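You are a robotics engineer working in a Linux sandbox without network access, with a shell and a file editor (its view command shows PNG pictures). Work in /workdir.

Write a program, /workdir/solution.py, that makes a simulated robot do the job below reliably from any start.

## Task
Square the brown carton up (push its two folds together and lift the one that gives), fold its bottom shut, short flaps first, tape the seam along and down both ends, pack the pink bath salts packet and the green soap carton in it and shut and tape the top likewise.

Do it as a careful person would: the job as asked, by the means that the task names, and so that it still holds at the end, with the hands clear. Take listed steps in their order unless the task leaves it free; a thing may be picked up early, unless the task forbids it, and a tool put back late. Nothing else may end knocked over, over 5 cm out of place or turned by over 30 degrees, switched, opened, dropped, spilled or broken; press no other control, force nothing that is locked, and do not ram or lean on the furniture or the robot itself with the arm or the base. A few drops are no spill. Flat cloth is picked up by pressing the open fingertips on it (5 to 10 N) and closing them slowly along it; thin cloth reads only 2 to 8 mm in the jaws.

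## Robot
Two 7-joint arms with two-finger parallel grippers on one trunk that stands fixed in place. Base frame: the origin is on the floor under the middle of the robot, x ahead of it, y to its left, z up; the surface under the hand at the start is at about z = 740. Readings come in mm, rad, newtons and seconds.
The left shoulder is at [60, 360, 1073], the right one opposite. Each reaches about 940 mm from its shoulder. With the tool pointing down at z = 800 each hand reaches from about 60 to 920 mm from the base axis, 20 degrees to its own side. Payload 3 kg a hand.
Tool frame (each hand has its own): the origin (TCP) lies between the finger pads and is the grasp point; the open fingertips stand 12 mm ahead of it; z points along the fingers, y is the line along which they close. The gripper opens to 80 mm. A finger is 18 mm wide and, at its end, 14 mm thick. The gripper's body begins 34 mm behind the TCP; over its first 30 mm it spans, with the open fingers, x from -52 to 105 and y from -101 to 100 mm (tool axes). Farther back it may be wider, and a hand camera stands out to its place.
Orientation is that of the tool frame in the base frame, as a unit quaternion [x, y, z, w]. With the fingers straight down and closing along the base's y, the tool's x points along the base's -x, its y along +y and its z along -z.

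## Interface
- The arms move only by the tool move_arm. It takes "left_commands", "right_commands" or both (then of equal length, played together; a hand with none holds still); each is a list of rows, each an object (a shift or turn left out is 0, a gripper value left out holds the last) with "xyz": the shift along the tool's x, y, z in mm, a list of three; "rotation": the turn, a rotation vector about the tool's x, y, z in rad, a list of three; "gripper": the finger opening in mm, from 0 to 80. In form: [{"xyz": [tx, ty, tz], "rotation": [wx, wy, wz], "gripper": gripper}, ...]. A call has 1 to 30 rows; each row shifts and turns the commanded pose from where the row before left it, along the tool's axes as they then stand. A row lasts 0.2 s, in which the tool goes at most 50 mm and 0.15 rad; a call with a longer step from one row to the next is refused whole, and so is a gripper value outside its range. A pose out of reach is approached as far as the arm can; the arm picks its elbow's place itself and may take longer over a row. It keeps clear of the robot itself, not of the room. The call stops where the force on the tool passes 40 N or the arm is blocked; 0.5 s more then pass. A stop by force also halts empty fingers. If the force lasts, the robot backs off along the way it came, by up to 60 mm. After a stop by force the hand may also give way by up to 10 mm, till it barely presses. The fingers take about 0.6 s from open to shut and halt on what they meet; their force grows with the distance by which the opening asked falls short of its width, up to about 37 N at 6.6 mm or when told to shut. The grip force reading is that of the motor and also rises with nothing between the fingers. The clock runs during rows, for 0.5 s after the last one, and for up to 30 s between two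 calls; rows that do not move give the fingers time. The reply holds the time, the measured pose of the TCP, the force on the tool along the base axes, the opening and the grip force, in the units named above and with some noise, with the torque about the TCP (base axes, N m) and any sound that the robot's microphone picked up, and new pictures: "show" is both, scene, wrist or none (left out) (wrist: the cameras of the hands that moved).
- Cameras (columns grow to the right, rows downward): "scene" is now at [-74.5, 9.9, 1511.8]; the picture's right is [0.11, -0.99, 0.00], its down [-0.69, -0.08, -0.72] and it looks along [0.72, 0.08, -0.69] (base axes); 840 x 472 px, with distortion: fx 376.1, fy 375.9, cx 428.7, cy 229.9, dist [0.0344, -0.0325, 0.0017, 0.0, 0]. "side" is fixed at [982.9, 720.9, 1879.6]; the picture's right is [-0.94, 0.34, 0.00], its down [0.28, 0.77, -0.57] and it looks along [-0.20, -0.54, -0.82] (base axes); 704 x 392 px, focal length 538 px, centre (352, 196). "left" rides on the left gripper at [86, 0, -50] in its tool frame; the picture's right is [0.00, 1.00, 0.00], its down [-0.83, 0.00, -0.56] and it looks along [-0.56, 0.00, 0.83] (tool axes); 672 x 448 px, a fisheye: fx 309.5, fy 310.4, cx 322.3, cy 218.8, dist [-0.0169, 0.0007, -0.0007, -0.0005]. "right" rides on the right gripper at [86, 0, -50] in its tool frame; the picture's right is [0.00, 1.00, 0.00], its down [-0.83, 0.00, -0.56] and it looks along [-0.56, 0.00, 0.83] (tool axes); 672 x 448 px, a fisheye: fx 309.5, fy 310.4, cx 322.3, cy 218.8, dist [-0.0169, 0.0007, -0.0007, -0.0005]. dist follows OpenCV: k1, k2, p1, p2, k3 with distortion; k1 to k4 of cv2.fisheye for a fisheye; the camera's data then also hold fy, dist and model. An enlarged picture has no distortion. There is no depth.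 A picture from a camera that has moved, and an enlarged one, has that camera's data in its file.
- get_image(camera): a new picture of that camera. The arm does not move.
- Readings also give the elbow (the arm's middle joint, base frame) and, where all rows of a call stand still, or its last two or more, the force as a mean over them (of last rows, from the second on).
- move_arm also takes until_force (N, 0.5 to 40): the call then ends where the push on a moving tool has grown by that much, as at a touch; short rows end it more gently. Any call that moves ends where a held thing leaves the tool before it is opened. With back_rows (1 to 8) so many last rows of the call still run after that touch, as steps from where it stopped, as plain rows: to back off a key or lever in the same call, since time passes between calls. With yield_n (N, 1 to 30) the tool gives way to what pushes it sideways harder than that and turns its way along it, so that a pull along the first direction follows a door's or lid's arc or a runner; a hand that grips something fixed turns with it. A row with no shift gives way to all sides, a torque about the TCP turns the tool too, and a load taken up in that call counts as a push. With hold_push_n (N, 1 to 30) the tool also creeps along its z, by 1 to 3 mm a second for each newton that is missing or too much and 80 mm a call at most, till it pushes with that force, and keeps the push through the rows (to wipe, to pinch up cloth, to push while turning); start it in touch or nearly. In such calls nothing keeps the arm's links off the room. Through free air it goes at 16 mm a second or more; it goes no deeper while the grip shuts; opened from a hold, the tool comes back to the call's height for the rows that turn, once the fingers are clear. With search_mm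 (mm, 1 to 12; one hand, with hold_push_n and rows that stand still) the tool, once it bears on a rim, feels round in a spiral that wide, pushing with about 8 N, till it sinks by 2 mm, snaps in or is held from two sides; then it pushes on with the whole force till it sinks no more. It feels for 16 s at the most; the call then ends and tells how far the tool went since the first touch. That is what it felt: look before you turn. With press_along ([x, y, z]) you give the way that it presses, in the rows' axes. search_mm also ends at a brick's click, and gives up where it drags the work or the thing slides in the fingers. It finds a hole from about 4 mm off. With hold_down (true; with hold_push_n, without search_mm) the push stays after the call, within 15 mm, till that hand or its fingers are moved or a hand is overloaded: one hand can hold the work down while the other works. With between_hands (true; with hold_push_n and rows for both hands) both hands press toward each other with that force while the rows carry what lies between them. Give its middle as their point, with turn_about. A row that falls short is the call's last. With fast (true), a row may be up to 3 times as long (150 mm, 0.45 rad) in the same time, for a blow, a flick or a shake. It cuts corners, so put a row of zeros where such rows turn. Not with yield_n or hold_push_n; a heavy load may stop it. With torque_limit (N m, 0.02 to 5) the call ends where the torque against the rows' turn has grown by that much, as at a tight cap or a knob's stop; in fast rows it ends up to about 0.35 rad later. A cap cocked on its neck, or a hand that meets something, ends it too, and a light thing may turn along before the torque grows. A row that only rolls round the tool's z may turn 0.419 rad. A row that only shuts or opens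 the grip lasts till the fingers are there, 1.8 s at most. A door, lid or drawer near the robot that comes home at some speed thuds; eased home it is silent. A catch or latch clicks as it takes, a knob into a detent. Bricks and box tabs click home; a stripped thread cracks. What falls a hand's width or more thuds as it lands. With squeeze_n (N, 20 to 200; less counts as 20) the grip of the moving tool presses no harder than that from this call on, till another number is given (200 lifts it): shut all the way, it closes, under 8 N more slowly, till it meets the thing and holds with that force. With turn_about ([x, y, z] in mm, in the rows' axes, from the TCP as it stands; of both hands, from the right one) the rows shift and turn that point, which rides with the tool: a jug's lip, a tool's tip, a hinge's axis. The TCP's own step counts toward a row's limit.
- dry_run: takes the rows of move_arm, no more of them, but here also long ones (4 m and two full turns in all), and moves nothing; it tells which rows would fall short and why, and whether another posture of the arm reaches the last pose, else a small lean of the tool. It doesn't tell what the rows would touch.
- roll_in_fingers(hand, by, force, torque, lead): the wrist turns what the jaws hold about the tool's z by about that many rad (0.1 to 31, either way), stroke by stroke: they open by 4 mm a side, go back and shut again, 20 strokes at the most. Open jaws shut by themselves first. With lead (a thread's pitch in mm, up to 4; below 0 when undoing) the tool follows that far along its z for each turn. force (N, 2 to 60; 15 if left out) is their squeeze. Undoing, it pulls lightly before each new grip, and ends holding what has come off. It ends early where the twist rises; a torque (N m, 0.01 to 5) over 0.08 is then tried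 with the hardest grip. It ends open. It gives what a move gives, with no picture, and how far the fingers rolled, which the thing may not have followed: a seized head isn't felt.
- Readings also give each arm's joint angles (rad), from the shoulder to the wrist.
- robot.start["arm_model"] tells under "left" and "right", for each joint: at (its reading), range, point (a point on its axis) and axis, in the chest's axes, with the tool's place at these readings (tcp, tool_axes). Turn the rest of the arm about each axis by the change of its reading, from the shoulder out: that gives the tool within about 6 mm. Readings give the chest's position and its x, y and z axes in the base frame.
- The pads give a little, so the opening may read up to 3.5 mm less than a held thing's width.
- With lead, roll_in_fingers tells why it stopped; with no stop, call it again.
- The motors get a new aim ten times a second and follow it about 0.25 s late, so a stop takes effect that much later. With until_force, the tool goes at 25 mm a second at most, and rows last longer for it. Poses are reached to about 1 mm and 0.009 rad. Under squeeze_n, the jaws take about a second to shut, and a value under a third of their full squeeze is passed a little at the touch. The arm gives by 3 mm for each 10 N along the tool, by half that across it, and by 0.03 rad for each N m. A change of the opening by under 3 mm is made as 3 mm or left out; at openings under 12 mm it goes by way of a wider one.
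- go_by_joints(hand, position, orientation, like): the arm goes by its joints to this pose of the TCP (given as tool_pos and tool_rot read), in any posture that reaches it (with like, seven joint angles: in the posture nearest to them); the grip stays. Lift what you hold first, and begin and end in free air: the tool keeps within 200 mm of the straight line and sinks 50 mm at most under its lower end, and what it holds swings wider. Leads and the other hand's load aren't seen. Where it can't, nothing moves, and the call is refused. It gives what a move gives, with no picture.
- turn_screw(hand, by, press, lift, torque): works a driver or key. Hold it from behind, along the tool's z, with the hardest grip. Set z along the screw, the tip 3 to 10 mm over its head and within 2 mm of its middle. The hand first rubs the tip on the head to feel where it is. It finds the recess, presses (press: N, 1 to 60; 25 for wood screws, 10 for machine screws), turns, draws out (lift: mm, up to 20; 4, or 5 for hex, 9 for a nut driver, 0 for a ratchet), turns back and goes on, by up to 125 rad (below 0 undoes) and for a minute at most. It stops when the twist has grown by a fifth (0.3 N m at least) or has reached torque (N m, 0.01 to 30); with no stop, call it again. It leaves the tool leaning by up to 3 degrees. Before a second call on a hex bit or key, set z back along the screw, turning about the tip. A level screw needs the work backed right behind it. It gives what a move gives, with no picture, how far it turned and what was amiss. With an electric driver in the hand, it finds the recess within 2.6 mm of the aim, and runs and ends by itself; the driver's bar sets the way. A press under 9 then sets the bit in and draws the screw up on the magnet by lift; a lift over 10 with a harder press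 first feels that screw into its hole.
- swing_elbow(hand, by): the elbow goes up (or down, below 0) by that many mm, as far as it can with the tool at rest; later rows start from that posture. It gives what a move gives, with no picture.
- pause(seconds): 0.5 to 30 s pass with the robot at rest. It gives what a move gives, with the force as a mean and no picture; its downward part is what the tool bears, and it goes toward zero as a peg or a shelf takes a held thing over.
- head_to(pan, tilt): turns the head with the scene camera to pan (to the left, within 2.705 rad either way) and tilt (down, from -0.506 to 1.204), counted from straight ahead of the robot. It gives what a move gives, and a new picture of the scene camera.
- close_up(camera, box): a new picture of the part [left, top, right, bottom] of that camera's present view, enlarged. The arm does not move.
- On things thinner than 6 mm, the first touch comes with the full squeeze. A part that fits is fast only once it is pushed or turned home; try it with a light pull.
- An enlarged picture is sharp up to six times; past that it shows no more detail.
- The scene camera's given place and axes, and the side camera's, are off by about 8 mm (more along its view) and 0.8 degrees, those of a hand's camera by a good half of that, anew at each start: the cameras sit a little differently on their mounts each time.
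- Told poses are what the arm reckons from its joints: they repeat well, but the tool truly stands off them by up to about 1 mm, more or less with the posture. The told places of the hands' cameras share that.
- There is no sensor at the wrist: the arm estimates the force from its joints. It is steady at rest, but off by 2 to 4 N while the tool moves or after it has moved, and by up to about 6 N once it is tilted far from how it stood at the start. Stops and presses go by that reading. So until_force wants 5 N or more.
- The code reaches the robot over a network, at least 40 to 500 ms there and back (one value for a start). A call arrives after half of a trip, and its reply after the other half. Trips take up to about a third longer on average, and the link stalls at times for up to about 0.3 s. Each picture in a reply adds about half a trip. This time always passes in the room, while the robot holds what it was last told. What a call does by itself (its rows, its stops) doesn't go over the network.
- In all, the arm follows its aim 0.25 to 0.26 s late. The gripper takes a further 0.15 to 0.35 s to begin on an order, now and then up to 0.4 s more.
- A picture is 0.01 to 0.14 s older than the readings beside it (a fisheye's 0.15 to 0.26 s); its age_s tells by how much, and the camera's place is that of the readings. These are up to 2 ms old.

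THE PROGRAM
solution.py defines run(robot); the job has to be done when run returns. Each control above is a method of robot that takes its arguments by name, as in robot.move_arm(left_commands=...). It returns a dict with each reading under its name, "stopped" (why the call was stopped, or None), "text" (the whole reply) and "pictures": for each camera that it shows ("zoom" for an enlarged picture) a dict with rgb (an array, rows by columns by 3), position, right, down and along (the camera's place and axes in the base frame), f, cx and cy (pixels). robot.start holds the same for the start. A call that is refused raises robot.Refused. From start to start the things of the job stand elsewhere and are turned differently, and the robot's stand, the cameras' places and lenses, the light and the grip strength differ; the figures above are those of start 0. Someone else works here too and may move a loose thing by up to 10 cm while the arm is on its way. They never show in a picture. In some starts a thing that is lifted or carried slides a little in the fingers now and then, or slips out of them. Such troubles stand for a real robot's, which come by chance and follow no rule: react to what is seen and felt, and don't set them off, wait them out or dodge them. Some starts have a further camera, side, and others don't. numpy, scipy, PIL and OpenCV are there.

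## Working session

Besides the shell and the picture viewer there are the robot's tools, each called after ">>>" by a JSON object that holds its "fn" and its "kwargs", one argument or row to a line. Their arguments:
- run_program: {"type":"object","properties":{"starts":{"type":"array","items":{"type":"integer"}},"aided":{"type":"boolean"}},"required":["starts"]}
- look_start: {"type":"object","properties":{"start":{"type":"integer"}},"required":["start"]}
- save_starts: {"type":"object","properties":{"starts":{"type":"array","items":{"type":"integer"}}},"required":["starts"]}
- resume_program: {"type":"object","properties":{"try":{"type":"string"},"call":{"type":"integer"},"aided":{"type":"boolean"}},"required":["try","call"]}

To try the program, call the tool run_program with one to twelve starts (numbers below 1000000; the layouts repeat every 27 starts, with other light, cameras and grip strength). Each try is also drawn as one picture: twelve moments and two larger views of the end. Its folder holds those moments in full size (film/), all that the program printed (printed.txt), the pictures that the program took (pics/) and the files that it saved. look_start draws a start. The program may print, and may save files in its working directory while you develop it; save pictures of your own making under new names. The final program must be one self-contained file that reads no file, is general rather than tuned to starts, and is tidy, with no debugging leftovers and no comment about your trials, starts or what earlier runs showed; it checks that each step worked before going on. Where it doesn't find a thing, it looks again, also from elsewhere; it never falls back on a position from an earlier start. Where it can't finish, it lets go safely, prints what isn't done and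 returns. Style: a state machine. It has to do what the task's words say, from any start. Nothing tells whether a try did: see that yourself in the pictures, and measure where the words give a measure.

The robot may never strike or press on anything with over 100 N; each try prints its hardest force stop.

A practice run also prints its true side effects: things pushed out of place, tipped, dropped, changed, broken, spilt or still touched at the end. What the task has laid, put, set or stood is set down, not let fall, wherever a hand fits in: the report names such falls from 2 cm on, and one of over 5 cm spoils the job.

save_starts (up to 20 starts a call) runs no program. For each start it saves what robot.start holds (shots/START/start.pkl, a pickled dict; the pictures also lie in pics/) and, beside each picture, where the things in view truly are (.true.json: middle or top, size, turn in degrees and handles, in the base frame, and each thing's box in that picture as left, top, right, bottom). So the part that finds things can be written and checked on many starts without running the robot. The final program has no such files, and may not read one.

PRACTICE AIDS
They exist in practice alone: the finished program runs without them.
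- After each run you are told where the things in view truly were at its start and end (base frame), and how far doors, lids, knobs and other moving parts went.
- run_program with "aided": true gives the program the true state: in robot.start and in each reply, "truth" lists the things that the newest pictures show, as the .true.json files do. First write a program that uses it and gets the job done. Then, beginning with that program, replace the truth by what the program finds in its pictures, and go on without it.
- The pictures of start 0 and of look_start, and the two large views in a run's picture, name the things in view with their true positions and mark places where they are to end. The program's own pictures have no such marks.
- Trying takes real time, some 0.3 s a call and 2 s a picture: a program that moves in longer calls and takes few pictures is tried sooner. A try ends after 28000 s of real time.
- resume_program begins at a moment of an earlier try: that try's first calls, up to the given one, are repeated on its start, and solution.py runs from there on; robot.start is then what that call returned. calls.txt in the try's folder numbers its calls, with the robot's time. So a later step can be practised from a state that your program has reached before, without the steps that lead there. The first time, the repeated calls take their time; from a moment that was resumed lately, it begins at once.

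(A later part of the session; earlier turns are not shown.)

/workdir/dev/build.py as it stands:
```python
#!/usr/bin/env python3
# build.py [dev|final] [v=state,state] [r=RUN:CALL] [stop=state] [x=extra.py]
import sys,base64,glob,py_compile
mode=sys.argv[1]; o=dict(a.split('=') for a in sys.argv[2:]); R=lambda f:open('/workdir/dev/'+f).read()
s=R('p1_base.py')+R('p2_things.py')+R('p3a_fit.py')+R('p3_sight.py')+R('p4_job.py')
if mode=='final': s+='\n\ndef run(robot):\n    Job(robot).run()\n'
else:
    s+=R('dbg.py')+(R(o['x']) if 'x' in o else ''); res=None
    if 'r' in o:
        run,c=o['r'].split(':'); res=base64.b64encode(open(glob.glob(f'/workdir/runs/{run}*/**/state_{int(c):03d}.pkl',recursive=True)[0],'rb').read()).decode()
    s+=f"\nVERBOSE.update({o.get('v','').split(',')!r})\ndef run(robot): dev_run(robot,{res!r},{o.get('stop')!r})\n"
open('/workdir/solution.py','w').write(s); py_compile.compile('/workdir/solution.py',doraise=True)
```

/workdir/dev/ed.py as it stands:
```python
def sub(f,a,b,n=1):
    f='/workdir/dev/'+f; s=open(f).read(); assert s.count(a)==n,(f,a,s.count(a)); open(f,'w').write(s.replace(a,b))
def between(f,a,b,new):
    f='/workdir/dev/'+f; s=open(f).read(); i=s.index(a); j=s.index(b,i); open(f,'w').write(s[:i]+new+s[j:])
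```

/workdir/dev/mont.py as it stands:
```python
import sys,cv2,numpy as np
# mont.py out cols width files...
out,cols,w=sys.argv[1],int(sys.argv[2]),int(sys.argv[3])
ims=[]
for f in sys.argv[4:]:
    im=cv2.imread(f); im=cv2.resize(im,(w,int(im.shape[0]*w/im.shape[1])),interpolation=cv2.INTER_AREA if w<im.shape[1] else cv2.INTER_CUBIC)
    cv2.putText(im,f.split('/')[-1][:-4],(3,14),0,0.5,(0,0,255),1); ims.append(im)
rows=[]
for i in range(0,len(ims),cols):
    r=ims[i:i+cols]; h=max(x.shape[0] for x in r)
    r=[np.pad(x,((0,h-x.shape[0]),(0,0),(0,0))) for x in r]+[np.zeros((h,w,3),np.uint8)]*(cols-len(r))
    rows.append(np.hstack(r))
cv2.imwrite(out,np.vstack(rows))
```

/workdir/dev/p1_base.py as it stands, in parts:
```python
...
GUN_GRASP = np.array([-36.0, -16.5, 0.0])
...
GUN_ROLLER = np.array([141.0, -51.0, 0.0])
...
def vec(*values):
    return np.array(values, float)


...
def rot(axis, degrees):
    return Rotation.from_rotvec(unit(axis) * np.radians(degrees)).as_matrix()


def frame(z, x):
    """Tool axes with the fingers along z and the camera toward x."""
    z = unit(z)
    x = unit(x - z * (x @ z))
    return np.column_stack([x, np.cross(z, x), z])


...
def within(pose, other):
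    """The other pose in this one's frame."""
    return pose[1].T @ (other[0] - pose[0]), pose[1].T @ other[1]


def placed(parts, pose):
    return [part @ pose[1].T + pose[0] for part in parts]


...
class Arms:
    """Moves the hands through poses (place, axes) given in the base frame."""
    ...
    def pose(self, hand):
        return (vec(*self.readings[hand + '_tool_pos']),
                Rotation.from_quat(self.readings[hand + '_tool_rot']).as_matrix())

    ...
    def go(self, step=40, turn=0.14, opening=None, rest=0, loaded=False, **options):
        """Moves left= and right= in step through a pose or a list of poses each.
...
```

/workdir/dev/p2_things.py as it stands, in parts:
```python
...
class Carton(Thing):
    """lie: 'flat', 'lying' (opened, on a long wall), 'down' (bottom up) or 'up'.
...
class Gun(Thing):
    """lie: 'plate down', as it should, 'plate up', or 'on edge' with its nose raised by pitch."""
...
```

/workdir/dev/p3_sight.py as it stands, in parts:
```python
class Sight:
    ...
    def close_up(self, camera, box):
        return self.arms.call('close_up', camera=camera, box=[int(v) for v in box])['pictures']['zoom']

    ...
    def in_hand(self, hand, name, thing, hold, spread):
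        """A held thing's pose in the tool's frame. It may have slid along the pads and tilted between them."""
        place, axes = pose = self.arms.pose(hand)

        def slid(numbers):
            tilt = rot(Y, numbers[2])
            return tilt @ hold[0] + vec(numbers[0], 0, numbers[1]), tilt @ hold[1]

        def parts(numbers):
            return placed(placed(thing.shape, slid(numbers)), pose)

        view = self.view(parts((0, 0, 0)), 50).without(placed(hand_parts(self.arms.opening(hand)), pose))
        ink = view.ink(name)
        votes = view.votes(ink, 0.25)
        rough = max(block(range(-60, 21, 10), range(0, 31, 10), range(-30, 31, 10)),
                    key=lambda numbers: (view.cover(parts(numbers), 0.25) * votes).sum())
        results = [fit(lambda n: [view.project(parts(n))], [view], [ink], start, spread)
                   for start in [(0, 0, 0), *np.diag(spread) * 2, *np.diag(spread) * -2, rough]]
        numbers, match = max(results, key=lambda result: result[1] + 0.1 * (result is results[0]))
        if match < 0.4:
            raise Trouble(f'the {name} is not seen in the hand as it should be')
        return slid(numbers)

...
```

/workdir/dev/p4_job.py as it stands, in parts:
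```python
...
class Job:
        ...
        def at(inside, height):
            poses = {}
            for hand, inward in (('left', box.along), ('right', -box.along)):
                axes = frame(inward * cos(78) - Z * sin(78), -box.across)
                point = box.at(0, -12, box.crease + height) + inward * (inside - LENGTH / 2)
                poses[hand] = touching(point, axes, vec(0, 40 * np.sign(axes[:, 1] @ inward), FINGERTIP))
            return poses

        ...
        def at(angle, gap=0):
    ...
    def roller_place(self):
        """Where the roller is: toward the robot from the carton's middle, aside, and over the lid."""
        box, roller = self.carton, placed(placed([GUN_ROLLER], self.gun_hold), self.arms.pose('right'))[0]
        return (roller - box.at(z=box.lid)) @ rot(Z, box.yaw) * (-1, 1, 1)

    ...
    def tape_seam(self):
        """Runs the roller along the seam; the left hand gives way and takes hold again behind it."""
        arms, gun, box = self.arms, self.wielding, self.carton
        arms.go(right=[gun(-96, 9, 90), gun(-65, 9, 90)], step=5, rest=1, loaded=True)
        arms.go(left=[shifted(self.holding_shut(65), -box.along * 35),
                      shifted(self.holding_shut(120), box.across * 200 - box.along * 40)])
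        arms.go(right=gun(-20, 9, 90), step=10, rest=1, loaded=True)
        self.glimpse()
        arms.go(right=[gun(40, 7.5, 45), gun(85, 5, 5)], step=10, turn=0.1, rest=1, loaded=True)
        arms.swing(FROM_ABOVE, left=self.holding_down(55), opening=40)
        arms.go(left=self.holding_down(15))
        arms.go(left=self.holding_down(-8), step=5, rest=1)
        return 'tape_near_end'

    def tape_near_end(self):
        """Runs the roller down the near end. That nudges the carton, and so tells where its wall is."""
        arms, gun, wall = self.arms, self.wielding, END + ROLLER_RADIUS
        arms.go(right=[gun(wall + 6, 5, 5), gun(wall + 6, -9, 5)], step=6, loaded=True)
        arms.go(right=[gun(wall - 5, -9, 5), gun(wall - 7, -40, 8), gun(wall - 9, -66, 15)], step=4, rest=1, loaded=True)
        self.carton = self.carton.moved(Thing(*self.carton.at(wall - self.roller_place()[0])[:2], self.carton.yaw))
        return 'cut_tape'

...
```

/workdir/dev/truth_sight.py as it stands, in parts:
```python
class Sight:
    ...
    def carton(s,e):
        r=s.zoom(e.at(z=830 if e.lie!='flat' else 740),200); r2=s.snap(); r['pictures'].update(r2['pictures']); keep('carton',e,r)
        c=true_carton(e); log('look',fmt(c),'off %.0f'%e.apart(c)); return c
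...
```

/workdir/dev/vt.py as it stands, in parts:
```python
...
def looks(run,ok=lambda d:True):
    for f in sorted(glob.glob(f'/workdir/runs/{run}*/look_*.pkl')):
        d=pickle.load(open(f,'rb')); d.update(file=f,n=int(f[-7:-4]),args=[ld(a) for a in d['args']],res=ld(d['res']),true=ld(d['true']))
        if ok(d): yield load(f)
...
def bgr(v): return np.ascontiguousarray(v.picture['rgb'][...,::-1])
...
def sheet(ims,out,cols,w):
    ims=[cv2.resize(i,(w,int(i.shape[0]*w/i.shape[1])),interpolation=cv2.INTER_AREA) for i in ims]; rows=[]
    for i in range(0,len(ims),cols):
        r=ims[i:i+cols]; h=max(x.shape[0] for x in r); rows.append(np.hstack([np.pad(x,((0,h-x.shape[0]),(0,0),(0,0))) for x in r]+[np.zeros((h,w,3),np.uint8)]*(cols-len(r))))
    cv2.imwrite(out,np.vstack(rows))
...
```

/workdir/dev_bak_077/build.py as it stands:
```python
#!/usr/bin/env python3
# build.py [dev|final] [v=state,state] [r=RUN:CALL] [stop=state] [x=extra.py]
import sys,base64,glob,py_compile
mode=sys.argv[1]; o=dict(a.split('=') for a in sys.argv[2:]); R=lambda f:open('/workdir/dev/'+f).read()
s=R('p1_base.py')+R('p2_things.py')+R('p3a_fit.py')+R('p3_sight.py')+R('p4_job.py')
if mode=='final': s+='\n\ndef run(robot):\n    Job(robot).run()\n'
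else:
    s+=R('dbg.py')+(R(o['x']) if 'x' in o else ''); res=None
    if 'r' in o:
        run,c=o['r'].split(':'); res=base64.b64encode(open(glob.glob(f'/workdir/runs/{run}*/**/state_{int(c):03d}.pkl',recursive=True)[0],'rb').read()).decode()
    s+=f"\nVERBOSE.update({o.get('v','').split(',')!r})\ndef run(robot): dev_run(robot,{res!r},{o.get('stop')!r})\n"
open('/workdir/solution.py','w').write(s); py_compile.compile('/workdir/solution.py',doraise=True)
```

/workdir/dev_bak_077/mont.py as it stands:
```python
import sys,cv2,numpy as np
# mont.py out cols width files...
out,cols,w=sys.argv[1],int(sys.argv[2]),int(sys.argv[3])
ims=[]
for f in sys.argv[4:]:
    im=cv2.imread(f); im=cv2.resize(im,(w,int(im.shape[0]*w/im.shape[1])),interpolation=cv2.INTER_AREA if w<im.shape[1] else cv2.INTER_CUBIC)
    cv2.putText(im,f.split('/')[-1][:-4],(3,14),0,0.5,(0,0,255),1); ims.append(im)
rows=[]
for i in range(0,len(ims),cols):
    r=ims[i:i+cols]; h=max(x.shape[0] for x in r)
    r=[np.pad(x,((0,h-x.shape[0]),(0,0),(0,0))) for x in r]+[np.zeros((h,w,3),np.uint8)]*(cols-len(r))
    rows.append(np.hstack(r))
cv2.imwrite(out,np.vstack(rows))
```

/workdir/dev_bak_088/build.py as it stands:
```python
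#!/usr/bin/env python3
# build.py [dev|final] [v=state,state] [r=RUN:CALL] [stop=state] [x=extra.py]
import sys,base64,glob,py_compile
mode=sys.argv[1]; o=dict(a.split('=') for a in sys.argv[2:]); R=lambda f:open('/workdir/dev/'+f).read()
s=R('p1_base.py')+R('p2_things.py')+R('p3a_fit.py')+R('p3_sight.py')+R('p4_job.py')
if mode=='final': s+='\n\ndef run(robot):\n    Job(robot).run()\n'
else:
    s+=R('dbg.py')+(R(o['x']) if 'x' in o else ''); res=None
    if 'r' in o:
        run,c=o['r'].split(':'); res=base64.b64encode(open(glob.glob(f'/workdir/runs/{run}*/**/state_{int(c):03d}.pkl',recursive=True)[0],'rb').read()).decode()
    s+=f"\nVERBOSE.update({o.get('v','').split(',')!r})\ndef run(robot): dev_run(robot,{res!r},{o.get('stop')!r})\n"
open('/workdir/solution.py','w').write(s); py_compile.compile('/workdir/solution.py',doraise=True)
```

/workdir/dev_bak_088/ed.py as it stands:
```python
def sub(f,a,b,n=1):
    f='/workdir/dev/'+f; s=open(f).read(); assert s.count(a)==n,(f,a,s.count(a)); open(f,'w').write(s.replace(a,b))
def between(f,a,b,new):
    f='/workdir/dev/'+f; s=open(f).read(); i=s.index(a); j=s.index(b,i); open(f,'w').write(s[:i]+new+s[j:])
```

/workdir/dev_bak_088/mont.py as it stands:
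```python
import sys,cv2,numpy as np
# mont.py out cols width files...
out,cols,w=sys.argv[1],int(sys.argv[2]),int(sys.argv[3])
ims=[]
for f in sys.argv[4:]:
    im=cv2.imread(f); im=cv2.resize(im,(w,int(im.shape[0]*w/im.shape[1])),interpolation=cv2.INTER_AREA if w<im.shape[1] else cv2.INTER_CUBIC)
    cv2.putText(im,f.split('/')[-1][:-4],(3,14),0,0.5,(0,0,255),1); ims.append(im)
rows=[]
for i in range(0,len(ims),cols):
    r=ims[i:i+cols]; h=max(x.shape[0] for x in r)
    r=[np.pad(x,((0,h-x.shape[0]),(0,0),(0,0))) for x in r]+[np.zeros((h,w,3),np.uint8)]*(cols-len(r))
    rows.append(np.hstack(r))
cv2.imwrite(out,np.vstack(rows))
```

```bash
cd /workdir/runs/089_start103/pics; python3 ../../../dev/mont.py /tmp/m.png 3 500 301_zoom.png 308_zoom.png 317_zoom.png 332_zoom.png 347_zoom.png 363_zoom.png
```

```text
(no output)
```

View /tmp/m.png

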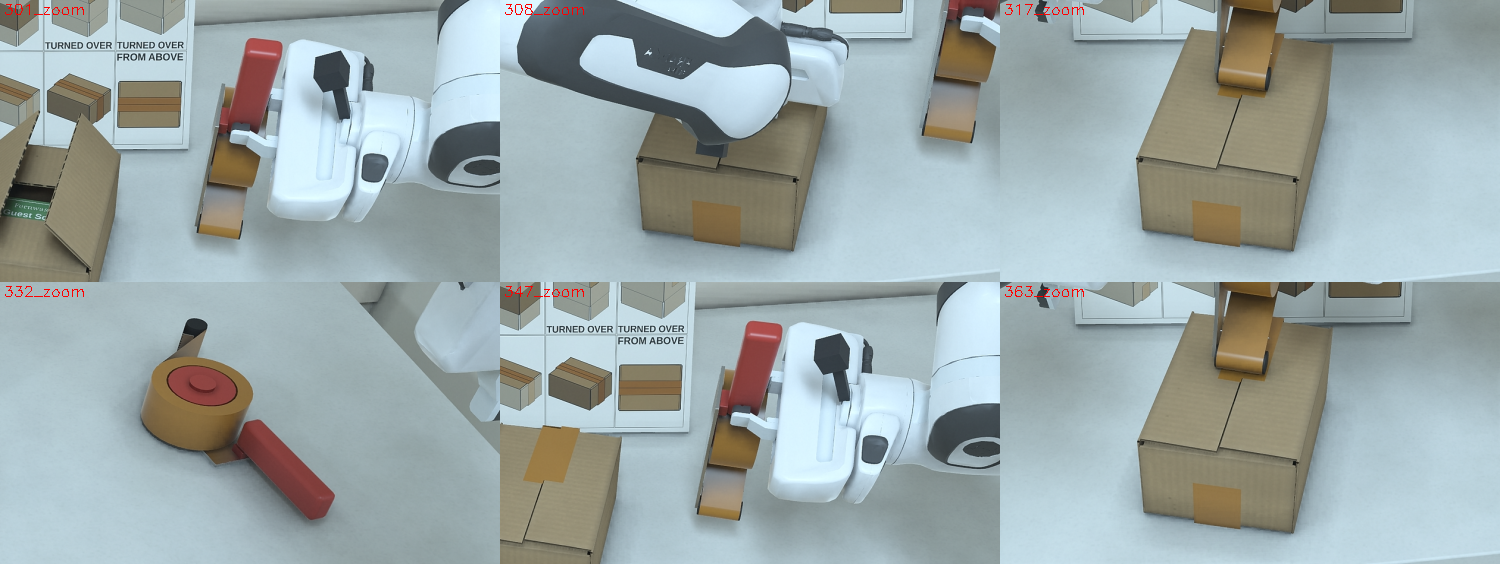

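```bash
cd /workdir; cat > solution.py <<'EOF'
import cv2, numpy as np
def run(robot):
    s=robot.start
    print({k:v for k,v in s.items() if k.startswith('right') or k=='stopped'})
    print(s['text'][-400:])
    robot.get_image(camera='scene')
    p=robot.close_up(camera='scene',box=[330,120,560,300])['pictures']['zoom']
    cv2.imwrite('a.png',np.ascontiguousarray(p['rgb'][...,::-1]))
    r=robot.get_image(camera='right'); cv2.imwrite('b.png',np.ascontiguousarray(r['pictures']['right']['rgb'][...,::-1]))
    print([ (t['name'],t.get('centre'),t.get('yaw')) for t in r['truth'] if 'gun' in t['name']])
EOF
```

```text
(no output)
```

>>> {"fn": "resume_program", "kwargs": {
  "try": "089_start103",
  "call": 272,
  "aided": true
}}

```text
start 103: the program ran to its end; ended at 631 s after 3 calls; force stops 1, the hardest at 40 N; side effects: tape gun is still touched; picture: runs/090_start103/film.png
truly, at the start (base frame, mm): brown carton middle [634.0, -224.0, 742.0], turned -87.0 degrees; pink bath salts packet middle [833.0, 138.0, 761.0], turned 56.0 degrees; brown carton inside top [589.0, -226.0, 818.0], turned -87.0 degrees; green soap carton middle [715.0, 94.0, 756.0], turned 107.0 degrees; brown carton back bottom flap middle [552.0, -378.0, 751.0], turned to 0.0 degrees (shut 90.0, open 0.0); brown carton right bottom flap middle [558.0, -408.0, 744.0], turned to -0.0 degrees (shut 90.0, open 0.0); brown carton front bottom flap middle [545.0, -229.0, 742.0], turned to 0.0 degrees (shut 90.0, open 0.0); brown carton back wall middle [641.0, -374.0, 751.0], turned to 178.0 degrees (shut 90.0, open 0.0); brown carton left bottom flap middle [547.0, -198.0, 748.0], turned to 0.0 degrees (shut 90.0, open 0.0); brown carton right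 wall middle [642.0, -404.0, 744.0], turned to 2.0 degrees (shut 90.0, open 0.0); brown carton left wall middle [632.0, -194.0, 748.0], turned to 2.0 degrees (shut 90.0, open 0.0); brown carton back top flap middle [730.0, -370.0, 751.0], turned to 0.0 degrees (shut 90.0, open 0.0); brown carton right top flap middle [727.0, -400.0, 744.0], turned to -0.0 degrees (shut 90.0, open 0.0); brown carton front top flap middle [722.0, -220.0, 742.0], turned to 0.0 degrees (shut 90.0, open 0.0); brown carton left top flap middle [717.0, -190.0, 748.0], turned to 0.0 degrees (shut 90.0, open 0.0)
truly, at the end (base frame, mm): brown carton middle [658.0, -200.0, 792.0], turned 160.0 degrees; pink bath salts packet middle [686.0, -117.0, 764.0], turned 70.0 degrees; brown carton inside top [685.0, -128.0, 748.0], turned 160.0 degrees; green soap carton middle [686.0, -116.0, 801.0], turned -110.0 degrees; red tape gun middle [706.0, -133.0, 1006.0], turned -19.0 degrees; brown carton back top flap middle [692.0, -90.0, 843.0], turned to 90.3 degrees (shut 90.0, open 0.0); brown carton front top flap middle [671.0, -164.0, 843.0], turned to 90.4 degrees (shut 90.0, open 0.0); brown carton right top flap middle [618.0, -102.0, 838.0], turned to 91.5 degrees (shut 90.0, open 0.0); brown carton left top flap middle [746.0, -152.0, 839.0], turned to 90.4 degrees (shut 90.0, open 0.0); brown carton back wall middle [705.0, -54.0, 792.0], turned to 92.5 degrees (shut 90.0, open 0.0); brown carton right wall middle [581.0, -90.0, 792.0], turned to 87.5 degrees (shut 90.0, open 0.0); brown carton left wall middle [782.0, -163.0, 792.0], turned to 87.5 degrees (shut 90.0, open 0.0); brown carton back bottom flap middle [692.0, -90.0, 742.0], turned to 90.0 degrees (shut 90.0, open 0.0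); brown carton front bottom flap middle [671.0, -164.0, 742.0], turned to 90.0 degrees (shut 90.0, open 0.0); brown carton right bottom flap middle [618.0, -102.0, 745.0], turned to 89.7 degrees (shut 90.0, open 0.0); brown carton left bottom flap middle [746.0, -152.0, 745.0], turned to 89.7 degrees (shut 90.0, open 0.0)
truly, parts that move: brown carton back bottom flap turns from 90 (shut) to 0 (open) degrees: 0 at the start, 0 to 90.4 on the way, 90 at the end; brown carton right bottom flap turns from 90 (shut) to 0 (open) degrees: -0 at the start, -0 to 158.1 on the way, 89.7 at the end; brown carton front bottom flap turns from 90 (shut) to 0 (open) degrees: 0 at the start, -2 to 90.4 on the way, 90 at the end; brown carton back wall turns from 90 (shut) to 0 (open) degrees: 178 at the start, 45 to 178 on the way, 92.5 at the end; brown carton left bottom flap turns from 90 (shut) to 0 (open) degrees: 0 at the start, 0 to 159.4 on the way, 89.7 at the end; brown carton right wall turns from 90 (shut) to 0 (open) degrees: 2 at the start, 2 to 135 on the way, 87.5 at the end; brown carton left wall turns from 90 (shut) to 0 (open) degrees: 2 at the start, 2 to 135 on the way, 87.5 at the end; brown carton back top flap turns from 90 (shut) to 0 (open) degrees: 0 at the start, -54.7 to 90.4 on the way, 90.3 at the end
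{'stopped': 'stopped in row 8 (right hand): the force on the tool passed its limit at 40 N (the readings are from after the stop); the commanded pose is now the measured one', 'right_tool_pos': [680.6, -125.3, 1037.1], 'right_tool_rot': [0.514, 0.476, 0.635, -0.325], 'right_force': [1.0, -1.3, 5.2], 'right_wrist_torque': [-0.78, -0.12, -0.1], 'right_opening': 22.0, 'right_grip_force': 42.9, 'right_joint angles': [-0.461, 0.44, 0.635, 2.054, 1.806, 1.091, 0.328], 'right_elbow': [256.0, -402.9, 1330.9], "right joints allow a turn about the tool's z of": [1.745, -4.014]}
ight joints allow a turn about the tool's z of: [1.745, -4.014]
chest position: [-0.3, 0.0, 1073.0]
chest axes: [[1.0, 0.0, 0.0003], [0.0, 1.0, 0.0], [-0.0003, 0.0, 1.0]]
head pan, tilt: [-0.119, 0.801]
stops so far: 1, the hardest at 40 N
stopped in row 8 (right hand): the force on the tool passed its limit at 40 N (the readings are from after the stop); the commanded pose is now the measured one
[('red tape gun', [706.0, -133.0, 1006.0], -19.0)]
```

```bash
cd /workdir/dev; cat > v_tmp.py <<'EOF'
from vt import *
P=vec(680.6,-125.3,1037.1); R=Rotation.from_quat([0.514,0.476,0.635,-0.325]).as_matrix()
print(R); print('origin in tool',R.T@(vec(706,-133,1006)-P))
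g=Gun(0,0,0); place,axes=g.pose; pose=(place+axes@GUN_GRASP,frame(-Z,-g.along)); hold=within(pose,g.pose); print(hold[0])
gp=(P+R@hold[0],R@hold[1]); print('nose',gp[1][:,0],'dip',np.degrees(np.arcsin(-gp[1][2,0])))
print('roller',placed([GUN_ROLLER],gp)[0]); box=Carton(684.5,-127.5,-20,'up'); print(box.lid,(placed([GUN_ROLLER],gp)[0]-box.at(z=box.lid))@rot(Z,-20))
EOF
python3 v_tmp.py; python3 mont.py /tmp/m.png 2 640 ../runs/090_start103/a.png ../runs/090_start103/b.png
```

```text
[[-0.26  0.9   0.34]
 [ 0.08 -0.34  0.94]
 [ 0.96  0.27  0.02]]
origin in tool [-37.13  17.09   0.93]
[-36.   16.5   0. ]
nose [ 0.26 -0.08 -0.96] dip 74.26871364699396
roller [ 695.5  -127.29  857.4 ]
844.5 [10.27  3.96 12.9 ]
```

View /tmp/m.png

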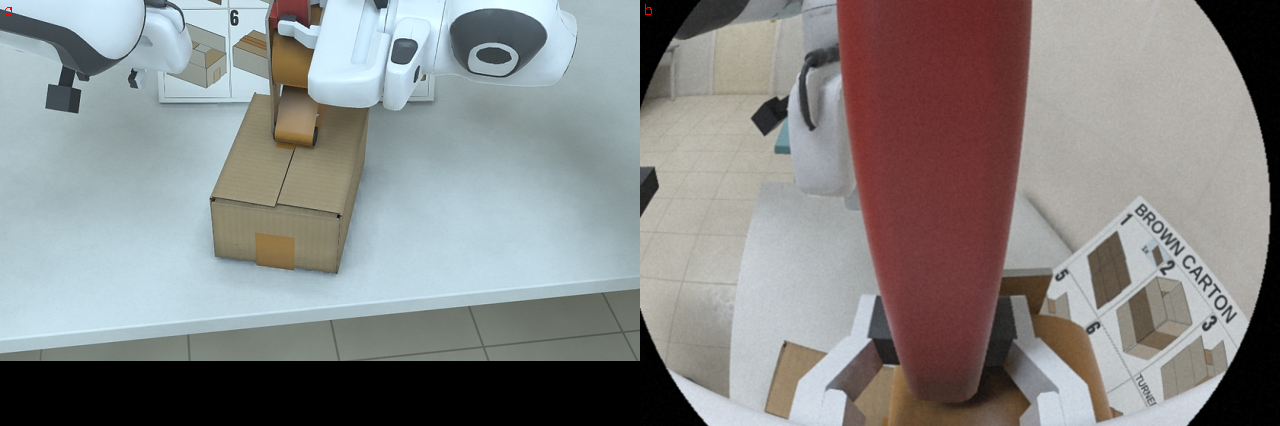

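```bash
cd /workdir/dev; cat > x15.py <<'EOF'

_c3=Arms.call
def c3(self,control,**a):
    if STATE[0]=='tape_seam' and control=='move_arm' and len(a.get('right_commands',()))>14:
        rows=a['right_commands']
        for i in range(0,len(rows),3):
            r=_c3(self,control,right_commands=rows[i:i+3]); j=JOB[0]
            log('row',i+3,'roller',j.roller_place(),'F',f0(vec(*r['right_force'])@rot(Z,j.carton.yaw)),'grip %.0f o%.1f'%(r['right_grip_force'],r['right_opening']))
            if r['stopped']: break
        return r
    return _c3(self,control,**a)
Arms.call=c3
EOF
for r in 083_start78 083_start80 083_start85 077_start60; do echo $r $(grep -E "^(take_gun|tape_far_end|tape_seam)" ../runs/$r/log.txt | awk '{print $1,$2}' | tr '\n' ' '); done
python3 - <<'EOF'
from vt import *
for run in ['083_start%d'%i for i in range(77,89)]+['077_start60','077_start67']:
    d=next(looks(run,lambda d:d['kind']=='in_hand' and d['args'][1]=='gun')); print(run,d['readings']['right_grip_force'],end='; ')
EOF
```

```text
083_start78 take_gun #123 tape_far_end #130 tape_seam #146 take_gun #290 tape_far_end #297 tape_seam #313
083_start80 take_gun #123 tape_far_end #130 tape_seam #145 take_gun #288 tape_far_end #295 tape_seam #310
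083_start85 take_gun #124 tape_far_end #131 tape_seam #146 take_gun #289 tape_far_end #296 tape_seam #311
077_start60 take_gun #122 tape_far_end #129 tape_seam #141 take_gun #284 tape_far_end #291 tape_seam #303
083_start77 37.2; 083_start78 32.2; 083_start79 42.2; 083_start80 39.1; 083_start81 28.7; 083_start82 45.2; 083_start83 32.4; 083_start84 26.2; 083_start85 28.8; 083_start86 35.3; 083_start87 23.1; 083_start88 38.7; 077_start60 20.8; 077_start67 19.5; 
```

```bash
cd /workdir/dev; for r in 083_start82 077_start67; do echo $r $(grep -E "^(take_gun|tape_far_end|tape_seam)" ../runs/$r/log.txt | awk '{print $1,$2}' | tr '\n' ' '); done; n=$(grep -E "^take_gun" ../runs/083_start82/log.txt | head -1 | awk '{print substr($2,2)}'); echo $n; ./build.py dev r=083_start82:$n x=x15.py stop=tape_near_end
```

```text
083_start82 take_gun #137 tape_far_end #144 tape_seam #160 take_gun #302 tape_far_end #309 tape_seam #325
077_start67 take_gun #119 take_gun #129 tape_far_end #136 take_gun #148 tape_far_end #155 tape_seam #168
137
```

>>> {"fn": "resume_program", "kwargs": {
  "try": "083_start82",
  "call": 137,
  "aided": true
}}

```text
start 82: the program ran to its end; ended at 349 s after 46 calls; force stops 0; side effects: carton back bottom is still touched; tape gun is still touched; picture: runs/091_start82/film.png
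truly, at the start (base frame, mm): brown carton middle [629.0, -193.0, 742.0], turned -80.0 degrees; pink bath salts packet middle [625.0, 48.0, 761.0], turned 55.0 degrees; brown carton inside top [585.0, -200.0, 818.0], turned -80.0 degrees; green soap carton middle [518.0, 118.0, 756.0], turned 81.0 degrees; brown carton back bottom flap middle [566.0, -356.0, 751.0], turned to 0.0 degrees (shut 90.0, open 0.0); brown carton front bottom flap middle [541.0, -208.0, 742.0], turned to 0.0 degrees (shut 90.0, open 0.0); brown carton right bottom flap middle [575.0, -385.0, 744.0], turned to -0.0 degrees (shut 90.0, open 0.0); brown carton left bottom flap middle [540.0, -177.0, 748.0], turned to 0.0 degrees (shut 90.0, open 0.0); brown carton back wall middle [654.0, -340.0, 751.0], turned to 178.0 degrees (shut 90.0, open 0.0); brown carton left wall middle [623.0, -163.0, 748.0], turned to 2.0 degrees (shut 90.0, open 0.0); brown carton back top flap middle [742.0, -325.0, 751.0], turned to 0.0 degrees (shut 90.0, open 0.0); red tape gun middle [671.0, -532.0, 769.0], turned 36.0 degrees; brown carton front top flap middle [716.0, -178.0, 742.0], turned to 0.0 degrees (shut 90.0, open 0.0); brown carton left top flap middle [707.0, -149.0, 748.0], turned to 0.0 degrees (shut 90.0, open 0.0)
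truly, at the end (base frame, mm): brown carton middle [636.0, -139.0, 866.0], turned -20.0 degrees; pink bath salts packet middle [639.0, 253.0, 761.0], turned 0.0 degrees; brown carton inside top [662.0, -67.0, 911.0], turned -20.0 degrees; green soap carton middle [494.0, 253.0, 756.0], turned 0.0 degrees; brown carton right bottom flap middle [731.0, -90.0, 912.0], turned to 91.9 degrees (shut 90.0, open 0.0); brown carton back bottom flap middle [682.0, -33.0, 917.0], turned to 90.3 degrees (shut 90.0, open 0.0); red tape gun middle [458.0, 6.0, 991.0], turned -20.0 degrees; brown carton front bottom flap middle [649.0, -103.0, 917.0], turned to 90.3 degrees (shut 90.0, open 0.0); brown carton right wall middle [766.0, -104.0, 866.0], turned to 87.4 degrees (shut 90.0, open 0.0); brown carton back wall middle [695.0, 3.0, 866.0], turned to 92.6 degrees (shut 90.0, open 0.0); brown carton left bottom flap middle [600.0, -46.0, 913.0], turned to 90.5 degrees (shut 90.0, open 0.0); brown carton left wall middle [565.0, -31.0, 866.0], turned to 87.4 degrees (shut 90.0, open 0.0); brown carton back top flap middle [695.0, 3.0, 778.0], turned to 0.9 degrees (shut 90.0, open 0.0); brown carton front top flap middle [636.0, -138.0, 778.0], turned to 0.8 degrees (shut 90.0, open 0.0); brown carton left top flap middle [565.0, -31.0, 782.0], turned to 0.0 degrees (shut 90.0, open 0.0); carton leaflet middle [951.0, -102.0, 873.0], turned -78.0 degrees
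truly, parts that move: brown carton back bottom flap turns from 90 (shut) to 0 (open) degrees: 0 at the start, 0 to 90.4 on the way, 90.3 at the end; brown carton front bottom flap turns from 90 (shut) to 0 (open) degrees: 0 at the start, -1.5 to 90.4 on the way, 90.3 at the end; brown carton right bottom flap turns from 90 (shut) to 0 (open) degrees: -0 at the start, -0 to 160.2 on the way, 91.9 at the end; brown carton left bottom flap turns from 90 (shut) to 0 (open) degrees: 0 at the start, 0 to 157.6 on the way, 90.5 at the end; brown carton back wall turns from 90 (shut) to 0 (open) degrees: 178 at the start, 45 to 178 on the way, 92.6 at the end; brown carton left wall turns from 90 (shut) to 0 (open) degrees: 2 at the start, 2 to 135 on the way, 87.4 at the end; brown carton back top flap turns from 90 (shut) to 0 (open) degrees: 0 at the start, 0 to 2.1 on the way, 0.9 at the end; brown carton front top flap turns from 90 (shut) to 0 (open) degrees: 0 at the start, -0.9 to 0.9 on the way, 0.8 at the end
The carton is packed, and taped at the bottom and the top.
```

```bash
cd /workdir/runs; cut -c1-150 091_start82/log.txt | head -30
```

```text
take_gun #139 t269
   #141 find gun 671,-530 y35.8 q0.95  | d 0.1,1.7,-0.2
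tape_far_end #146 t283
   #149 in_hand gun [ 3. -0.  1.] -0.7 q0.74
   #151 find carton 667,-67 y-19.7 down c87 L45,44 S91,85 q0.96  | d 0.9,-0.3,0.3 c87 L44,45 S90,92
   #158 glimpse carton 667,-67 y-19.6 down c87 L90,90 S90,90 q0.96  | d 1.7,0.6,0.4 c87 L90,90 S90,92
tape_seam #162 t317
   #167 glimpse carton 667,-67 y-19.7 down c87 L90,90 S90,90 q0.95  | d 1.1,-0.4,0.3 c87 L90,90 S90,92
   #168 R692,-78,1110 F4,-3,22 o22 
   row 3 roller [-15.4   1.3  11.5] F 4,-1,22 grip 44 o22.0
   #169 R665,-67,1109 F5,-3,30 o22 
   row 6 roller [-12.1   2.6  11. ] F 6,-1,30 grip 45 o22.0
   #170 R637,-57,1104 F4,-2,27 o22 
   row 9 roller [-5.1  3.7  9.3] F 5,-1,27 grip 45 o22.3
   row 12 roller [2.7 2.6 5.8] F 5,-1,16 grip 45 o22.9
   row 15 roller [16.3  1.4  4.6] F 4,1,8 grip 45 o22.9
   row 18 roller [30.5 -0.2  5.4] F 4,-1,1 grip 45 o22.6
   row 21 roller [33.8  0.9  7.1] F 3,-2,3 grip 45 o22.3
   row 3 roller [38.6 -0.1  8.5] F 3,-2,5 grip 45 o22.0
   row 6 roller [41.5 -0.6  8.6] F 3,-1,6 grip 45 o22.0
   row 9 roller [49.2 -0.3  8.1] F 4,-1,7 grip 45 o22.0
   row 12 roller [59.8 -0.5  7.9] F 3,-2,5 grip 45 o22.0
   row 15 roller [73.5 -0.5  7.7] F 2,-2,5 grip 44 o22.0
   row 18 roller [84.2 -0.2  7.9] F 3,-2,2 grip 45 o22.0
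END #183 t349
```

```bash
cd /workdir/dev; python3 - <<'EOF'
from ed import *
sub('p4_job.py',"""        arms.go(right=[gun(40, 7.5, 45), gun(85, 5, 5)], step=10, turn=0.1, rest=1, loaded=True)
""","""        arms.go(right=[gun(*stage) for stage in np.linspace((-20, 8, 90), (85, 5, 5), 10)], step=10, turn=0.1, rest=1, loaded=True)
""")
sub('p3_sight.py',"        place, axes = pose = self.arms.pose(hand)\n\n        def slid","        pose = self.arms.pose(hand)\n\n        def slid")
EOF
sed -i 's/range(0,len(rows),3)/range(0,len(rows),4)/; s/rows\[i:i+3\]/rows[i:i+4]/; s/i+3,/i+4,/' x15.py; ./build.py dev r=083_start82:137 x=x15.py stop=turn_over
```

```text
(no output)
```

>>> {"fn": "resume_program", "kwargs": {
  "try": "083_start82",
  "call": 137,
  "aided": true
}}

```text
start 82: the program ran to its end; ended at 406 s after 72 calls; force stops 0; side effects: none; picture: runs/092_start82/film.png
truly, at the start (base frame, mm): brown carton middle [629.0, -193.0, 742.0], turned -80.0 degrees; pink bath salts packet middle [625.0, 48.0, 761.0], turned 55.0 degrees; brown carton inside top [585.0, -200.0, 818.0], turned -80.0 degrees; green soap carton middle [518.0, 118.0, 756.0], turned 81.0 degrees; brown carton back bottom flap middle [566.0, -356.0, 751.0], turned to 0.0 degrees (shut 90.0, open 0.0); brown carton front bottom flap middle [541.0, -208.0, 742.0], turned to 0.0 degrees (shut 90.0, open 0.0); brown carton right bottom flap middle [575.0, -385.0, 744.0], turned to -0.0 degrees (shut 90.0, open 0.0); brown carton left bottom flap middle [540.0, -177.0, 748.0], turned to 0.0 degrees (shut 90.0, open 0.0); brown carton back wall middle [654.0, -340.0, 751.0], turned to 178.0 degrees (shut 90.0, open 0.0); brown carton left wall middle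 [623.0, -163.0, 748.0], turned to 2.0 degrees (shut 90.0, open 0.0); brown carton back top flap middle [742.0, -325.0, 751.0], turned to 0.0 degrees (shut 90.0, open 0.0); red tape gun middle [671.0, -532.0, 769.0], turned 36.0 degrees; brown carton front top flap middle [716.0, -178.0, 742.0], turned to 0.0 degrees (shut 90.0, open 0.0); brown carton left top flap middle [707.0, -149.0, 748.0], turned to 0.0 degrees (shut 90.0, open 0.0)
truly, at the end (base frame, mm): brown carton middle [640.0, -141.0, 866.0], turned -19.0 degrees; pink bath salts packet middle [639.0, 253.0, 761.0], turned 0.0 degrees; brown carton inside top [665.0, -69.0, 911.0], turned -19.0 degrees; green soap carton middle [494.0, 253.0, 756.0], turned 0.0 degrees
truly, parts that move: brown carton back bottom flap turns from 90 (shut) to 0 (open) degrees: 0 at the start, 0 to 90.4 on the way, 90.4 at the end; brown carton front bottom flap turns from 90 (shut) to 0 (open) degrees: 0 at the start, 0 to 90.3 on the way, 90.3 at the end; brown carton right bottom flap turns from 90 (shut) to 0 (open) degrees: -0 at the start, -0 to 92 on the way, 91.9 at the end; brown carton left bottom flap turns from 90 (shut) to 0 (open) degrees: 0 at the start, 0 to 90.5 on the way, 90.5 at the end; brown carton back wall turns from 90 (shut) to 0 (open) degrees: 178 at the start, 92.5 to 178 on the way, 92.5 at the end; brown carton left wall turns from 90 (shut) to 0 (open) degrees: 2 at the start, 2 to 87.5 on the way, 87.5 at the end; brown carton back top flap turns from 90 (shut) to 0 (open) degrees: 0 at the start, 0 to 1.9 on the way, 0.7 at the end; brown carton front top flap turns from 90 (shut) to 0 (open) degrees: 0 at the start, -0.6 to 0.7 on the way, 0.6 at the end
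return_gun: the held thing has slipped out of the fingers
tape: 213 mm along the seam, 62 and 62 mm down the ends
The carton is packed, and taped at the bottom and the top.
```

```bash
cd /workdir/runs; cut -c1-130 092_start82/log.txt | tail -n +7 | head -30; cd ../dev; ./build.py dev r=077_start67:148 x=x15.py stop=turn_over
```

```text
tape_seam #162 t316
   #167 glimpse carton 667,-67 y-19.6 down c87 L90,90 S90,90 q0.96  | d 0.4,0.6,0.4 c87 L90,90 S90,92
   row 4 roller [-13.4   1.2  11.6] F 5,-1,9 grip 44 o22.0
   row 8 roller [-5.2  0.8 11.3] F 4,-2,9 grip 45 o22.0
   row 12 roller [ 2.1  1.1 11.3] F 3,-1,9 grip 45 o22.0
   row 16 roller [10.6  1.1 10.8] F 5,-1,8 grip 45 o22.0
   row 20 roller [20.6  0.9 10.7] F 4,-2,5 grip 45 o22.0
   row 24 roller [24.1  0.5 10.7] F 5,-1,4 grip 45 o22.0
   row 4 roller [34.7 -0.2 10.1] F 3,-2,5 grip 45 o22.0
   row 8 roller [47.  -0.2  9.8] F 3,-2,5 grip 45 o22.0
   row 12 roller [59.4 -0.9  9.2] F 4,-2,3 grip 45 o22.0
   row 16 roller [71.6 -0.3  9.3] F 4,-1,2 grip 46 o22.0
   row 20 roller [84.  -1.5  9.2] F 4,-1,2 grip 45 o22.0
   row 24 roller [84.1 -1.5  9.2] F 4,-1,2 grip 45 o22.0
tape_near_end #182 t348
cut_tape #184 t355
return_gun #189 t367
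   #191 R651,-549,828 F0,0,-0 o0 stopped in row 13 (right hand): the held thing left the tool; the commanded pose is now the mea
TROUBLE the held thing has slipped out of the fingers #191 ['return_gun:1529', 'swing:278', 'go:247']
recover #191 t374
   #199 find carton 669,-70 y-18.1 down c87 L90,89 S90,90 q0.91  | d 4.1,-1.1,0.9 c90 L-99,-99 S-99,-99
check_tape #199 t388
   #201 find carton 669,-69 y-18.1 down c87 L90,87 S90,90 q0.89  | d 4.1,-1.1,0.9 c90 L-99,-99 S-99,-99
   #203 find gun 684,-500 y25.7 q0.87  
   #209 tape (62.0, 213.0, 62.0)
END #209 t406
```

>>> {"fn": "resume_program", "kwargs": {
  "try": "077_start67",
  "call": 148,
  "aided": true
}}

```text
start 67: the program ran to its end; ended at 523 s after 133 calls; force stops 0; side effects: none; picture: runs/093_start67/film.png
truly, at the start (base frame, mm): brown carton middle [706.0, -154.0, 742.0], turned -117.0 degrees; pink bath salts packet middle [747.0, 141.0, 761.0], turned -121.0 degrees; brown carton inside top [666.0, -134.0, 818.0], turned -117.0 degrees; green soap carton middle [862.0, 55.0, 756.0], turned 90.0 degrees; brown carton right wall middle [625.0, -315.0, 744.0], turned to 2.0 degrees (shut 90.0, open 0.0); brown carton right bottom flap middle [549.0, -277.0, 744.0], turned to -0.0 degrees (shut 90.0, open 0.0); brown carton back wall middle [638.0, -288.0, 751.0], turned to 178.0 degrees (shut 90.0, open 0.0); brown carton back bottom flap middle [559.0, -248.0, 751.0], turned to 0.0 degrees (shut 90.0, open 0.0); brown carton right top flap middle [701.0, -353.0, 744.0], turned to -0.0 degrees (shut 90.0, open 0.0); brown carton back top flap middle [718.0, -328.0, 751.0], turned to 0.0 degrees (shut 90.0, open 0.0); brown carton front bottom flap middle [626.0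, -115.0, 742.0], turned to 0.0 degrees (shut 90.0, open 0.0); brown carton left wall middle [719.0, -128.0, 748.0], turned to 2.0 degrees (shut 90.0, open 0.0); brown carton left bottom flap middle [643.0, -89.0, 748.0], turned to 0.0 degrees (shut 90.0, open 0.0); brown carton front top flap middle [785.0, -194.0, 742.0], turned to 0.0 degrees (shut 90.0, open 0.0); brown carton left top flap middle [795.0, -166.0, 748.0], turned to 0.0 degrees (shut 90.0, open 0.0)
truly, at the end (base frame, mm): brown carton middle [657.0, -193.0, 866.0], turned -19.0 degrees; pink bath salts packet middle [736.0, 190.0, 761.0], turned -180.0 degrees; brown carton inside top [682.0, -121.0, 911.0], turned -19.0 degrees; green soap carton middle [939.0, 91.0, 756.0], turned 96.0 degrees
truly, parts that move: brown carton right wall turns from 90 (shut) to 0 (open) degrees: 2 at the start, 2 to 135 on the way, 87.5 at the end; brown carton right bottom flap turns from 90 (shut) to 0 (open) degrees: -0 at the start, -0 to 157.5 on the way, 90 at the end; brown carton back wall turns from 90 (shut) to 0 (open) degrees: 178 at the start, 45 to 178 on the way, 92.5 at the end; brown carton back bottom flap turns from 90 (shut) to 0 (open) degrees: 0 at the start, 0 to 90.3 on the way, 90.3 at the end; brown carton right top flap turns from 90 (shut) to 0 (open) degrees: -0 at the start, -0 to -0 on the way, -0 at the end; brown carton back top flap turns from 90 (shut) to 0 (open) degrees: 0 at the start, 0 to 2.5 on the way, 0.9 at the end; brown carton front bottom flap turns from 90 (shut) to 0 (open) degrees: 0 at the start, -1.4 to 90.3 on the way, 89.7 at the end; brown carton left wall turns from 90 (shut) to 0 (open) degrees: 2 at the start, 2 to 135 on the way, 87.5 at the end
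tape: 144 mm along the seam, 62 and 62 mm down the ends
tape: 213 mm along the seam, 62 and 62 mm down the ends
The carton is packed, and taped at the bottom and the top.
```

```bash
cd /workdir/runs; cut -c1-130 093_start67/log.txt | head -36
```

```text
take_gun #150 t264
   #152 find gun 755,-452 y-61.9 q0.87  
tape_far_end #157 t277
   #159 in_hand gun [ 5.5  0.  -0. ] -0.5 q0.80
   #161 find carton 686,-122 y-19.8 down c87 L45,44 S85,85 q0.99  | d -0.1,-1.1,0.2 c87 L44,44 S92,90
   #168 glimpse carton 687,-122 y-19.8 down c87 L90,90 S90,90 q0.99  | d 0.2,-0.4,0.2 c87 L90,90 S92,90
tape_seam #172 t308
   #177 glimpse carton 684,-121 y-19.7 down c87 L90,90 S90,90 q0.97  | d 0.7,-0.1,0.3 c88 L90,90 S92,90
   row 4 roller [-14.4  -0.6   9.6] F 2,1,3 grip 20 o22.0
   row 8 roller [-5.4 -2.2  9.4] F 1,-0,5 grip 20 o22.0
   row 12 roller [ 3.7 -1.9  9.2] F 0,-0,3 grip 20 o22.0
   row 16 roller [13.1 -2.6  9.2] F 1,-1,5 grip 20 o22.0
   row 20 roller [21.7 -2.   9.2] F -0,0,4 grip 20 o22.0
   row 24 roller [26.5 -1.5  9.2] F 1,1,3 grip 20 o22.0
   row 4 roller [36.1 -1.3  9.3] F -0,1,3 grip 20 o22.0
   row 8 roller [44.8 -1.9  9.3] F 2,-1,4 grip 20 o22.0
   row 12 roller [55.5 -2.1  9.9] F 1,-0,2 grip 20 o22.0
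   row 16 roller [67.9 -2.2  9.9] F 1,-2,2 grip 20 o22.0
   row 20 roller [80.7 -2.7  6.3] F 0,-0,4 grip 20 o22.2
   row 24 roller [83.5 -2.5  6.7] F 0,-0,4 grip 20 o22.2
tape_near_end #192 t339
cut_tape #194 t345
return_gun #199 t358
   rejoint right
check_tape #206 t377
   #208 find carton 686,-121 y-19.4 down c87 L90,87 S90,90 q0.98  | d 4.6,-1.8,-0.4 c90 L-99,-99 S-99,-99
   #210 find gun 799,-628 y16.7 q0.80  
   #216 tape (62.0, 144.0, 62.0)
take_gun #216 t393
   #218 find gun 799,-628 y16.7 q0.81  
tape_far_end #223 t407
   #225 in_hand gun [ 4.   0.  -0.7] -0.3 q0.73
   #227 find carton 685,-121 y-19.4 down c87 L90,86 S90,90 q0.99  | d 1.3,-0.8,-0.4 c88 L90,90 S92,90
   #234 glimpse carton 685,-122 y-19.2 down c87 L90,90 S90,90 q0.98  | d 1.3,-0.5,-0.2 c88 L90,90 S92,90
tape_seam #239 t442
   #244 glimpse carton 685,-122 y-19.4 down c87 L90,90 S90,90 q0.97  | d -0.4,-0.0,0.6 c88 L90,90 S92,90
```

```bash
cd /workdir/dev; cat > v_tmp.py <<'EOF'
from vt import *
import sys
ds=list(looks(sys.argv[1],lambda d:d['kind'] in('tape','glimpse')))
ims=[bgr(d['views'][0]) for d in ds if d['n']>170][:4]
sheet(ims,'/tmp/o2.png',4,400)
EOF
python3 v_tmp.py 093; cut -c1-130 ../runs/093_start67/log.txt | tail -n +37 | head -22
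```

```text
   row 4 roller [-15.3   0.4  12. ] F 2,-0,9 grip 20 o22.0
   row 8 roller [-7.   0.2 11.5] F 3,1,9 grip 19 o22.0
   row 12 roller [ 0.8 -0.1 11. ] F 1,-0,6 grip 19 o22.0
   row 16 roller [ 9.3 -0.8 11.1] F 2,1,8 grip 20 o22.0
   row 20 roller [19.1 -0.6 10.1] F 4,-0,4 grip 20 o22.0
   row 24 roller [24.2 -0.9 10.1] F 3,-1,4 grip 19 o22.0
   row 4 roller [35.1 -0.4  9.7] F 0,-0,3 grip 20 o22.0
   row 8 roller [44.1 -1.2  9.5] F 2,-1,2 grip 20 o22.0
   row 12 roller [55.9 -0.8  8.9] F 1,-0,3 grip 20 o22.0
   row 16 roller [68.8 -1.6  6.2] F 1,-1,3 grip 19 o22.4
   row 20 roller [80.6 -1.1  6.3] F -0,-1,2 grip 20 o22.2
   row 24 roller [83.9 -1.   5.3] F -1,1,2 grip 20 o22.2
tape_near_end #259 t473
cut_tape #261 t479
return_gun #266 t491
check_tape #271 t507
   #273 find carton 686,-122 y-19.1 down c87 L90,87 S90,90 q0.99  | d 4.0,-1.6,-0.1 c90 L-99,-99 S-99,-99
   #275 find gun 801,-626 y16.8 q0.81  
   #281 tape (62.0, 213.0, 62.0)
END #281 t523
```

View /tmp/o2.png

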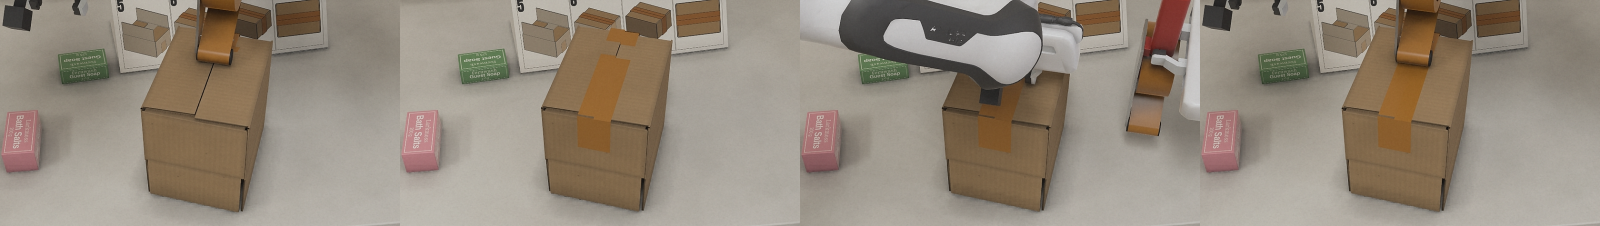

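```bash
cd /workdir/dev; python3 - <<'EOF'
from ed import *
f='p4_job.py'
sub(f,"[gun(-96, 9, 90), gun(-65, 9, 90)]","[gun(-96, 6, 90), gun(-65, 6, 90)]")
sub(f,"right=gun(-20, 9, 90)","right=gun(-20, 6, 90)")
sub(f,"np.linspace((-20, 8, 90), (85, 5, 5), 10)","np.linspace((-20, 6, 90), (85, 4, 5), 10)")
sub(f,"[gun(wall + 6, 5, 5), gun(wall + 6, -9, 5)]","[gun(wall + 6, 4, 5), gun(wall + 6, -9, 5)]")
EOF
./build.py dev r=077_start67:148 stop=turn_over v=tape_seam
```

```text
(no output)
```

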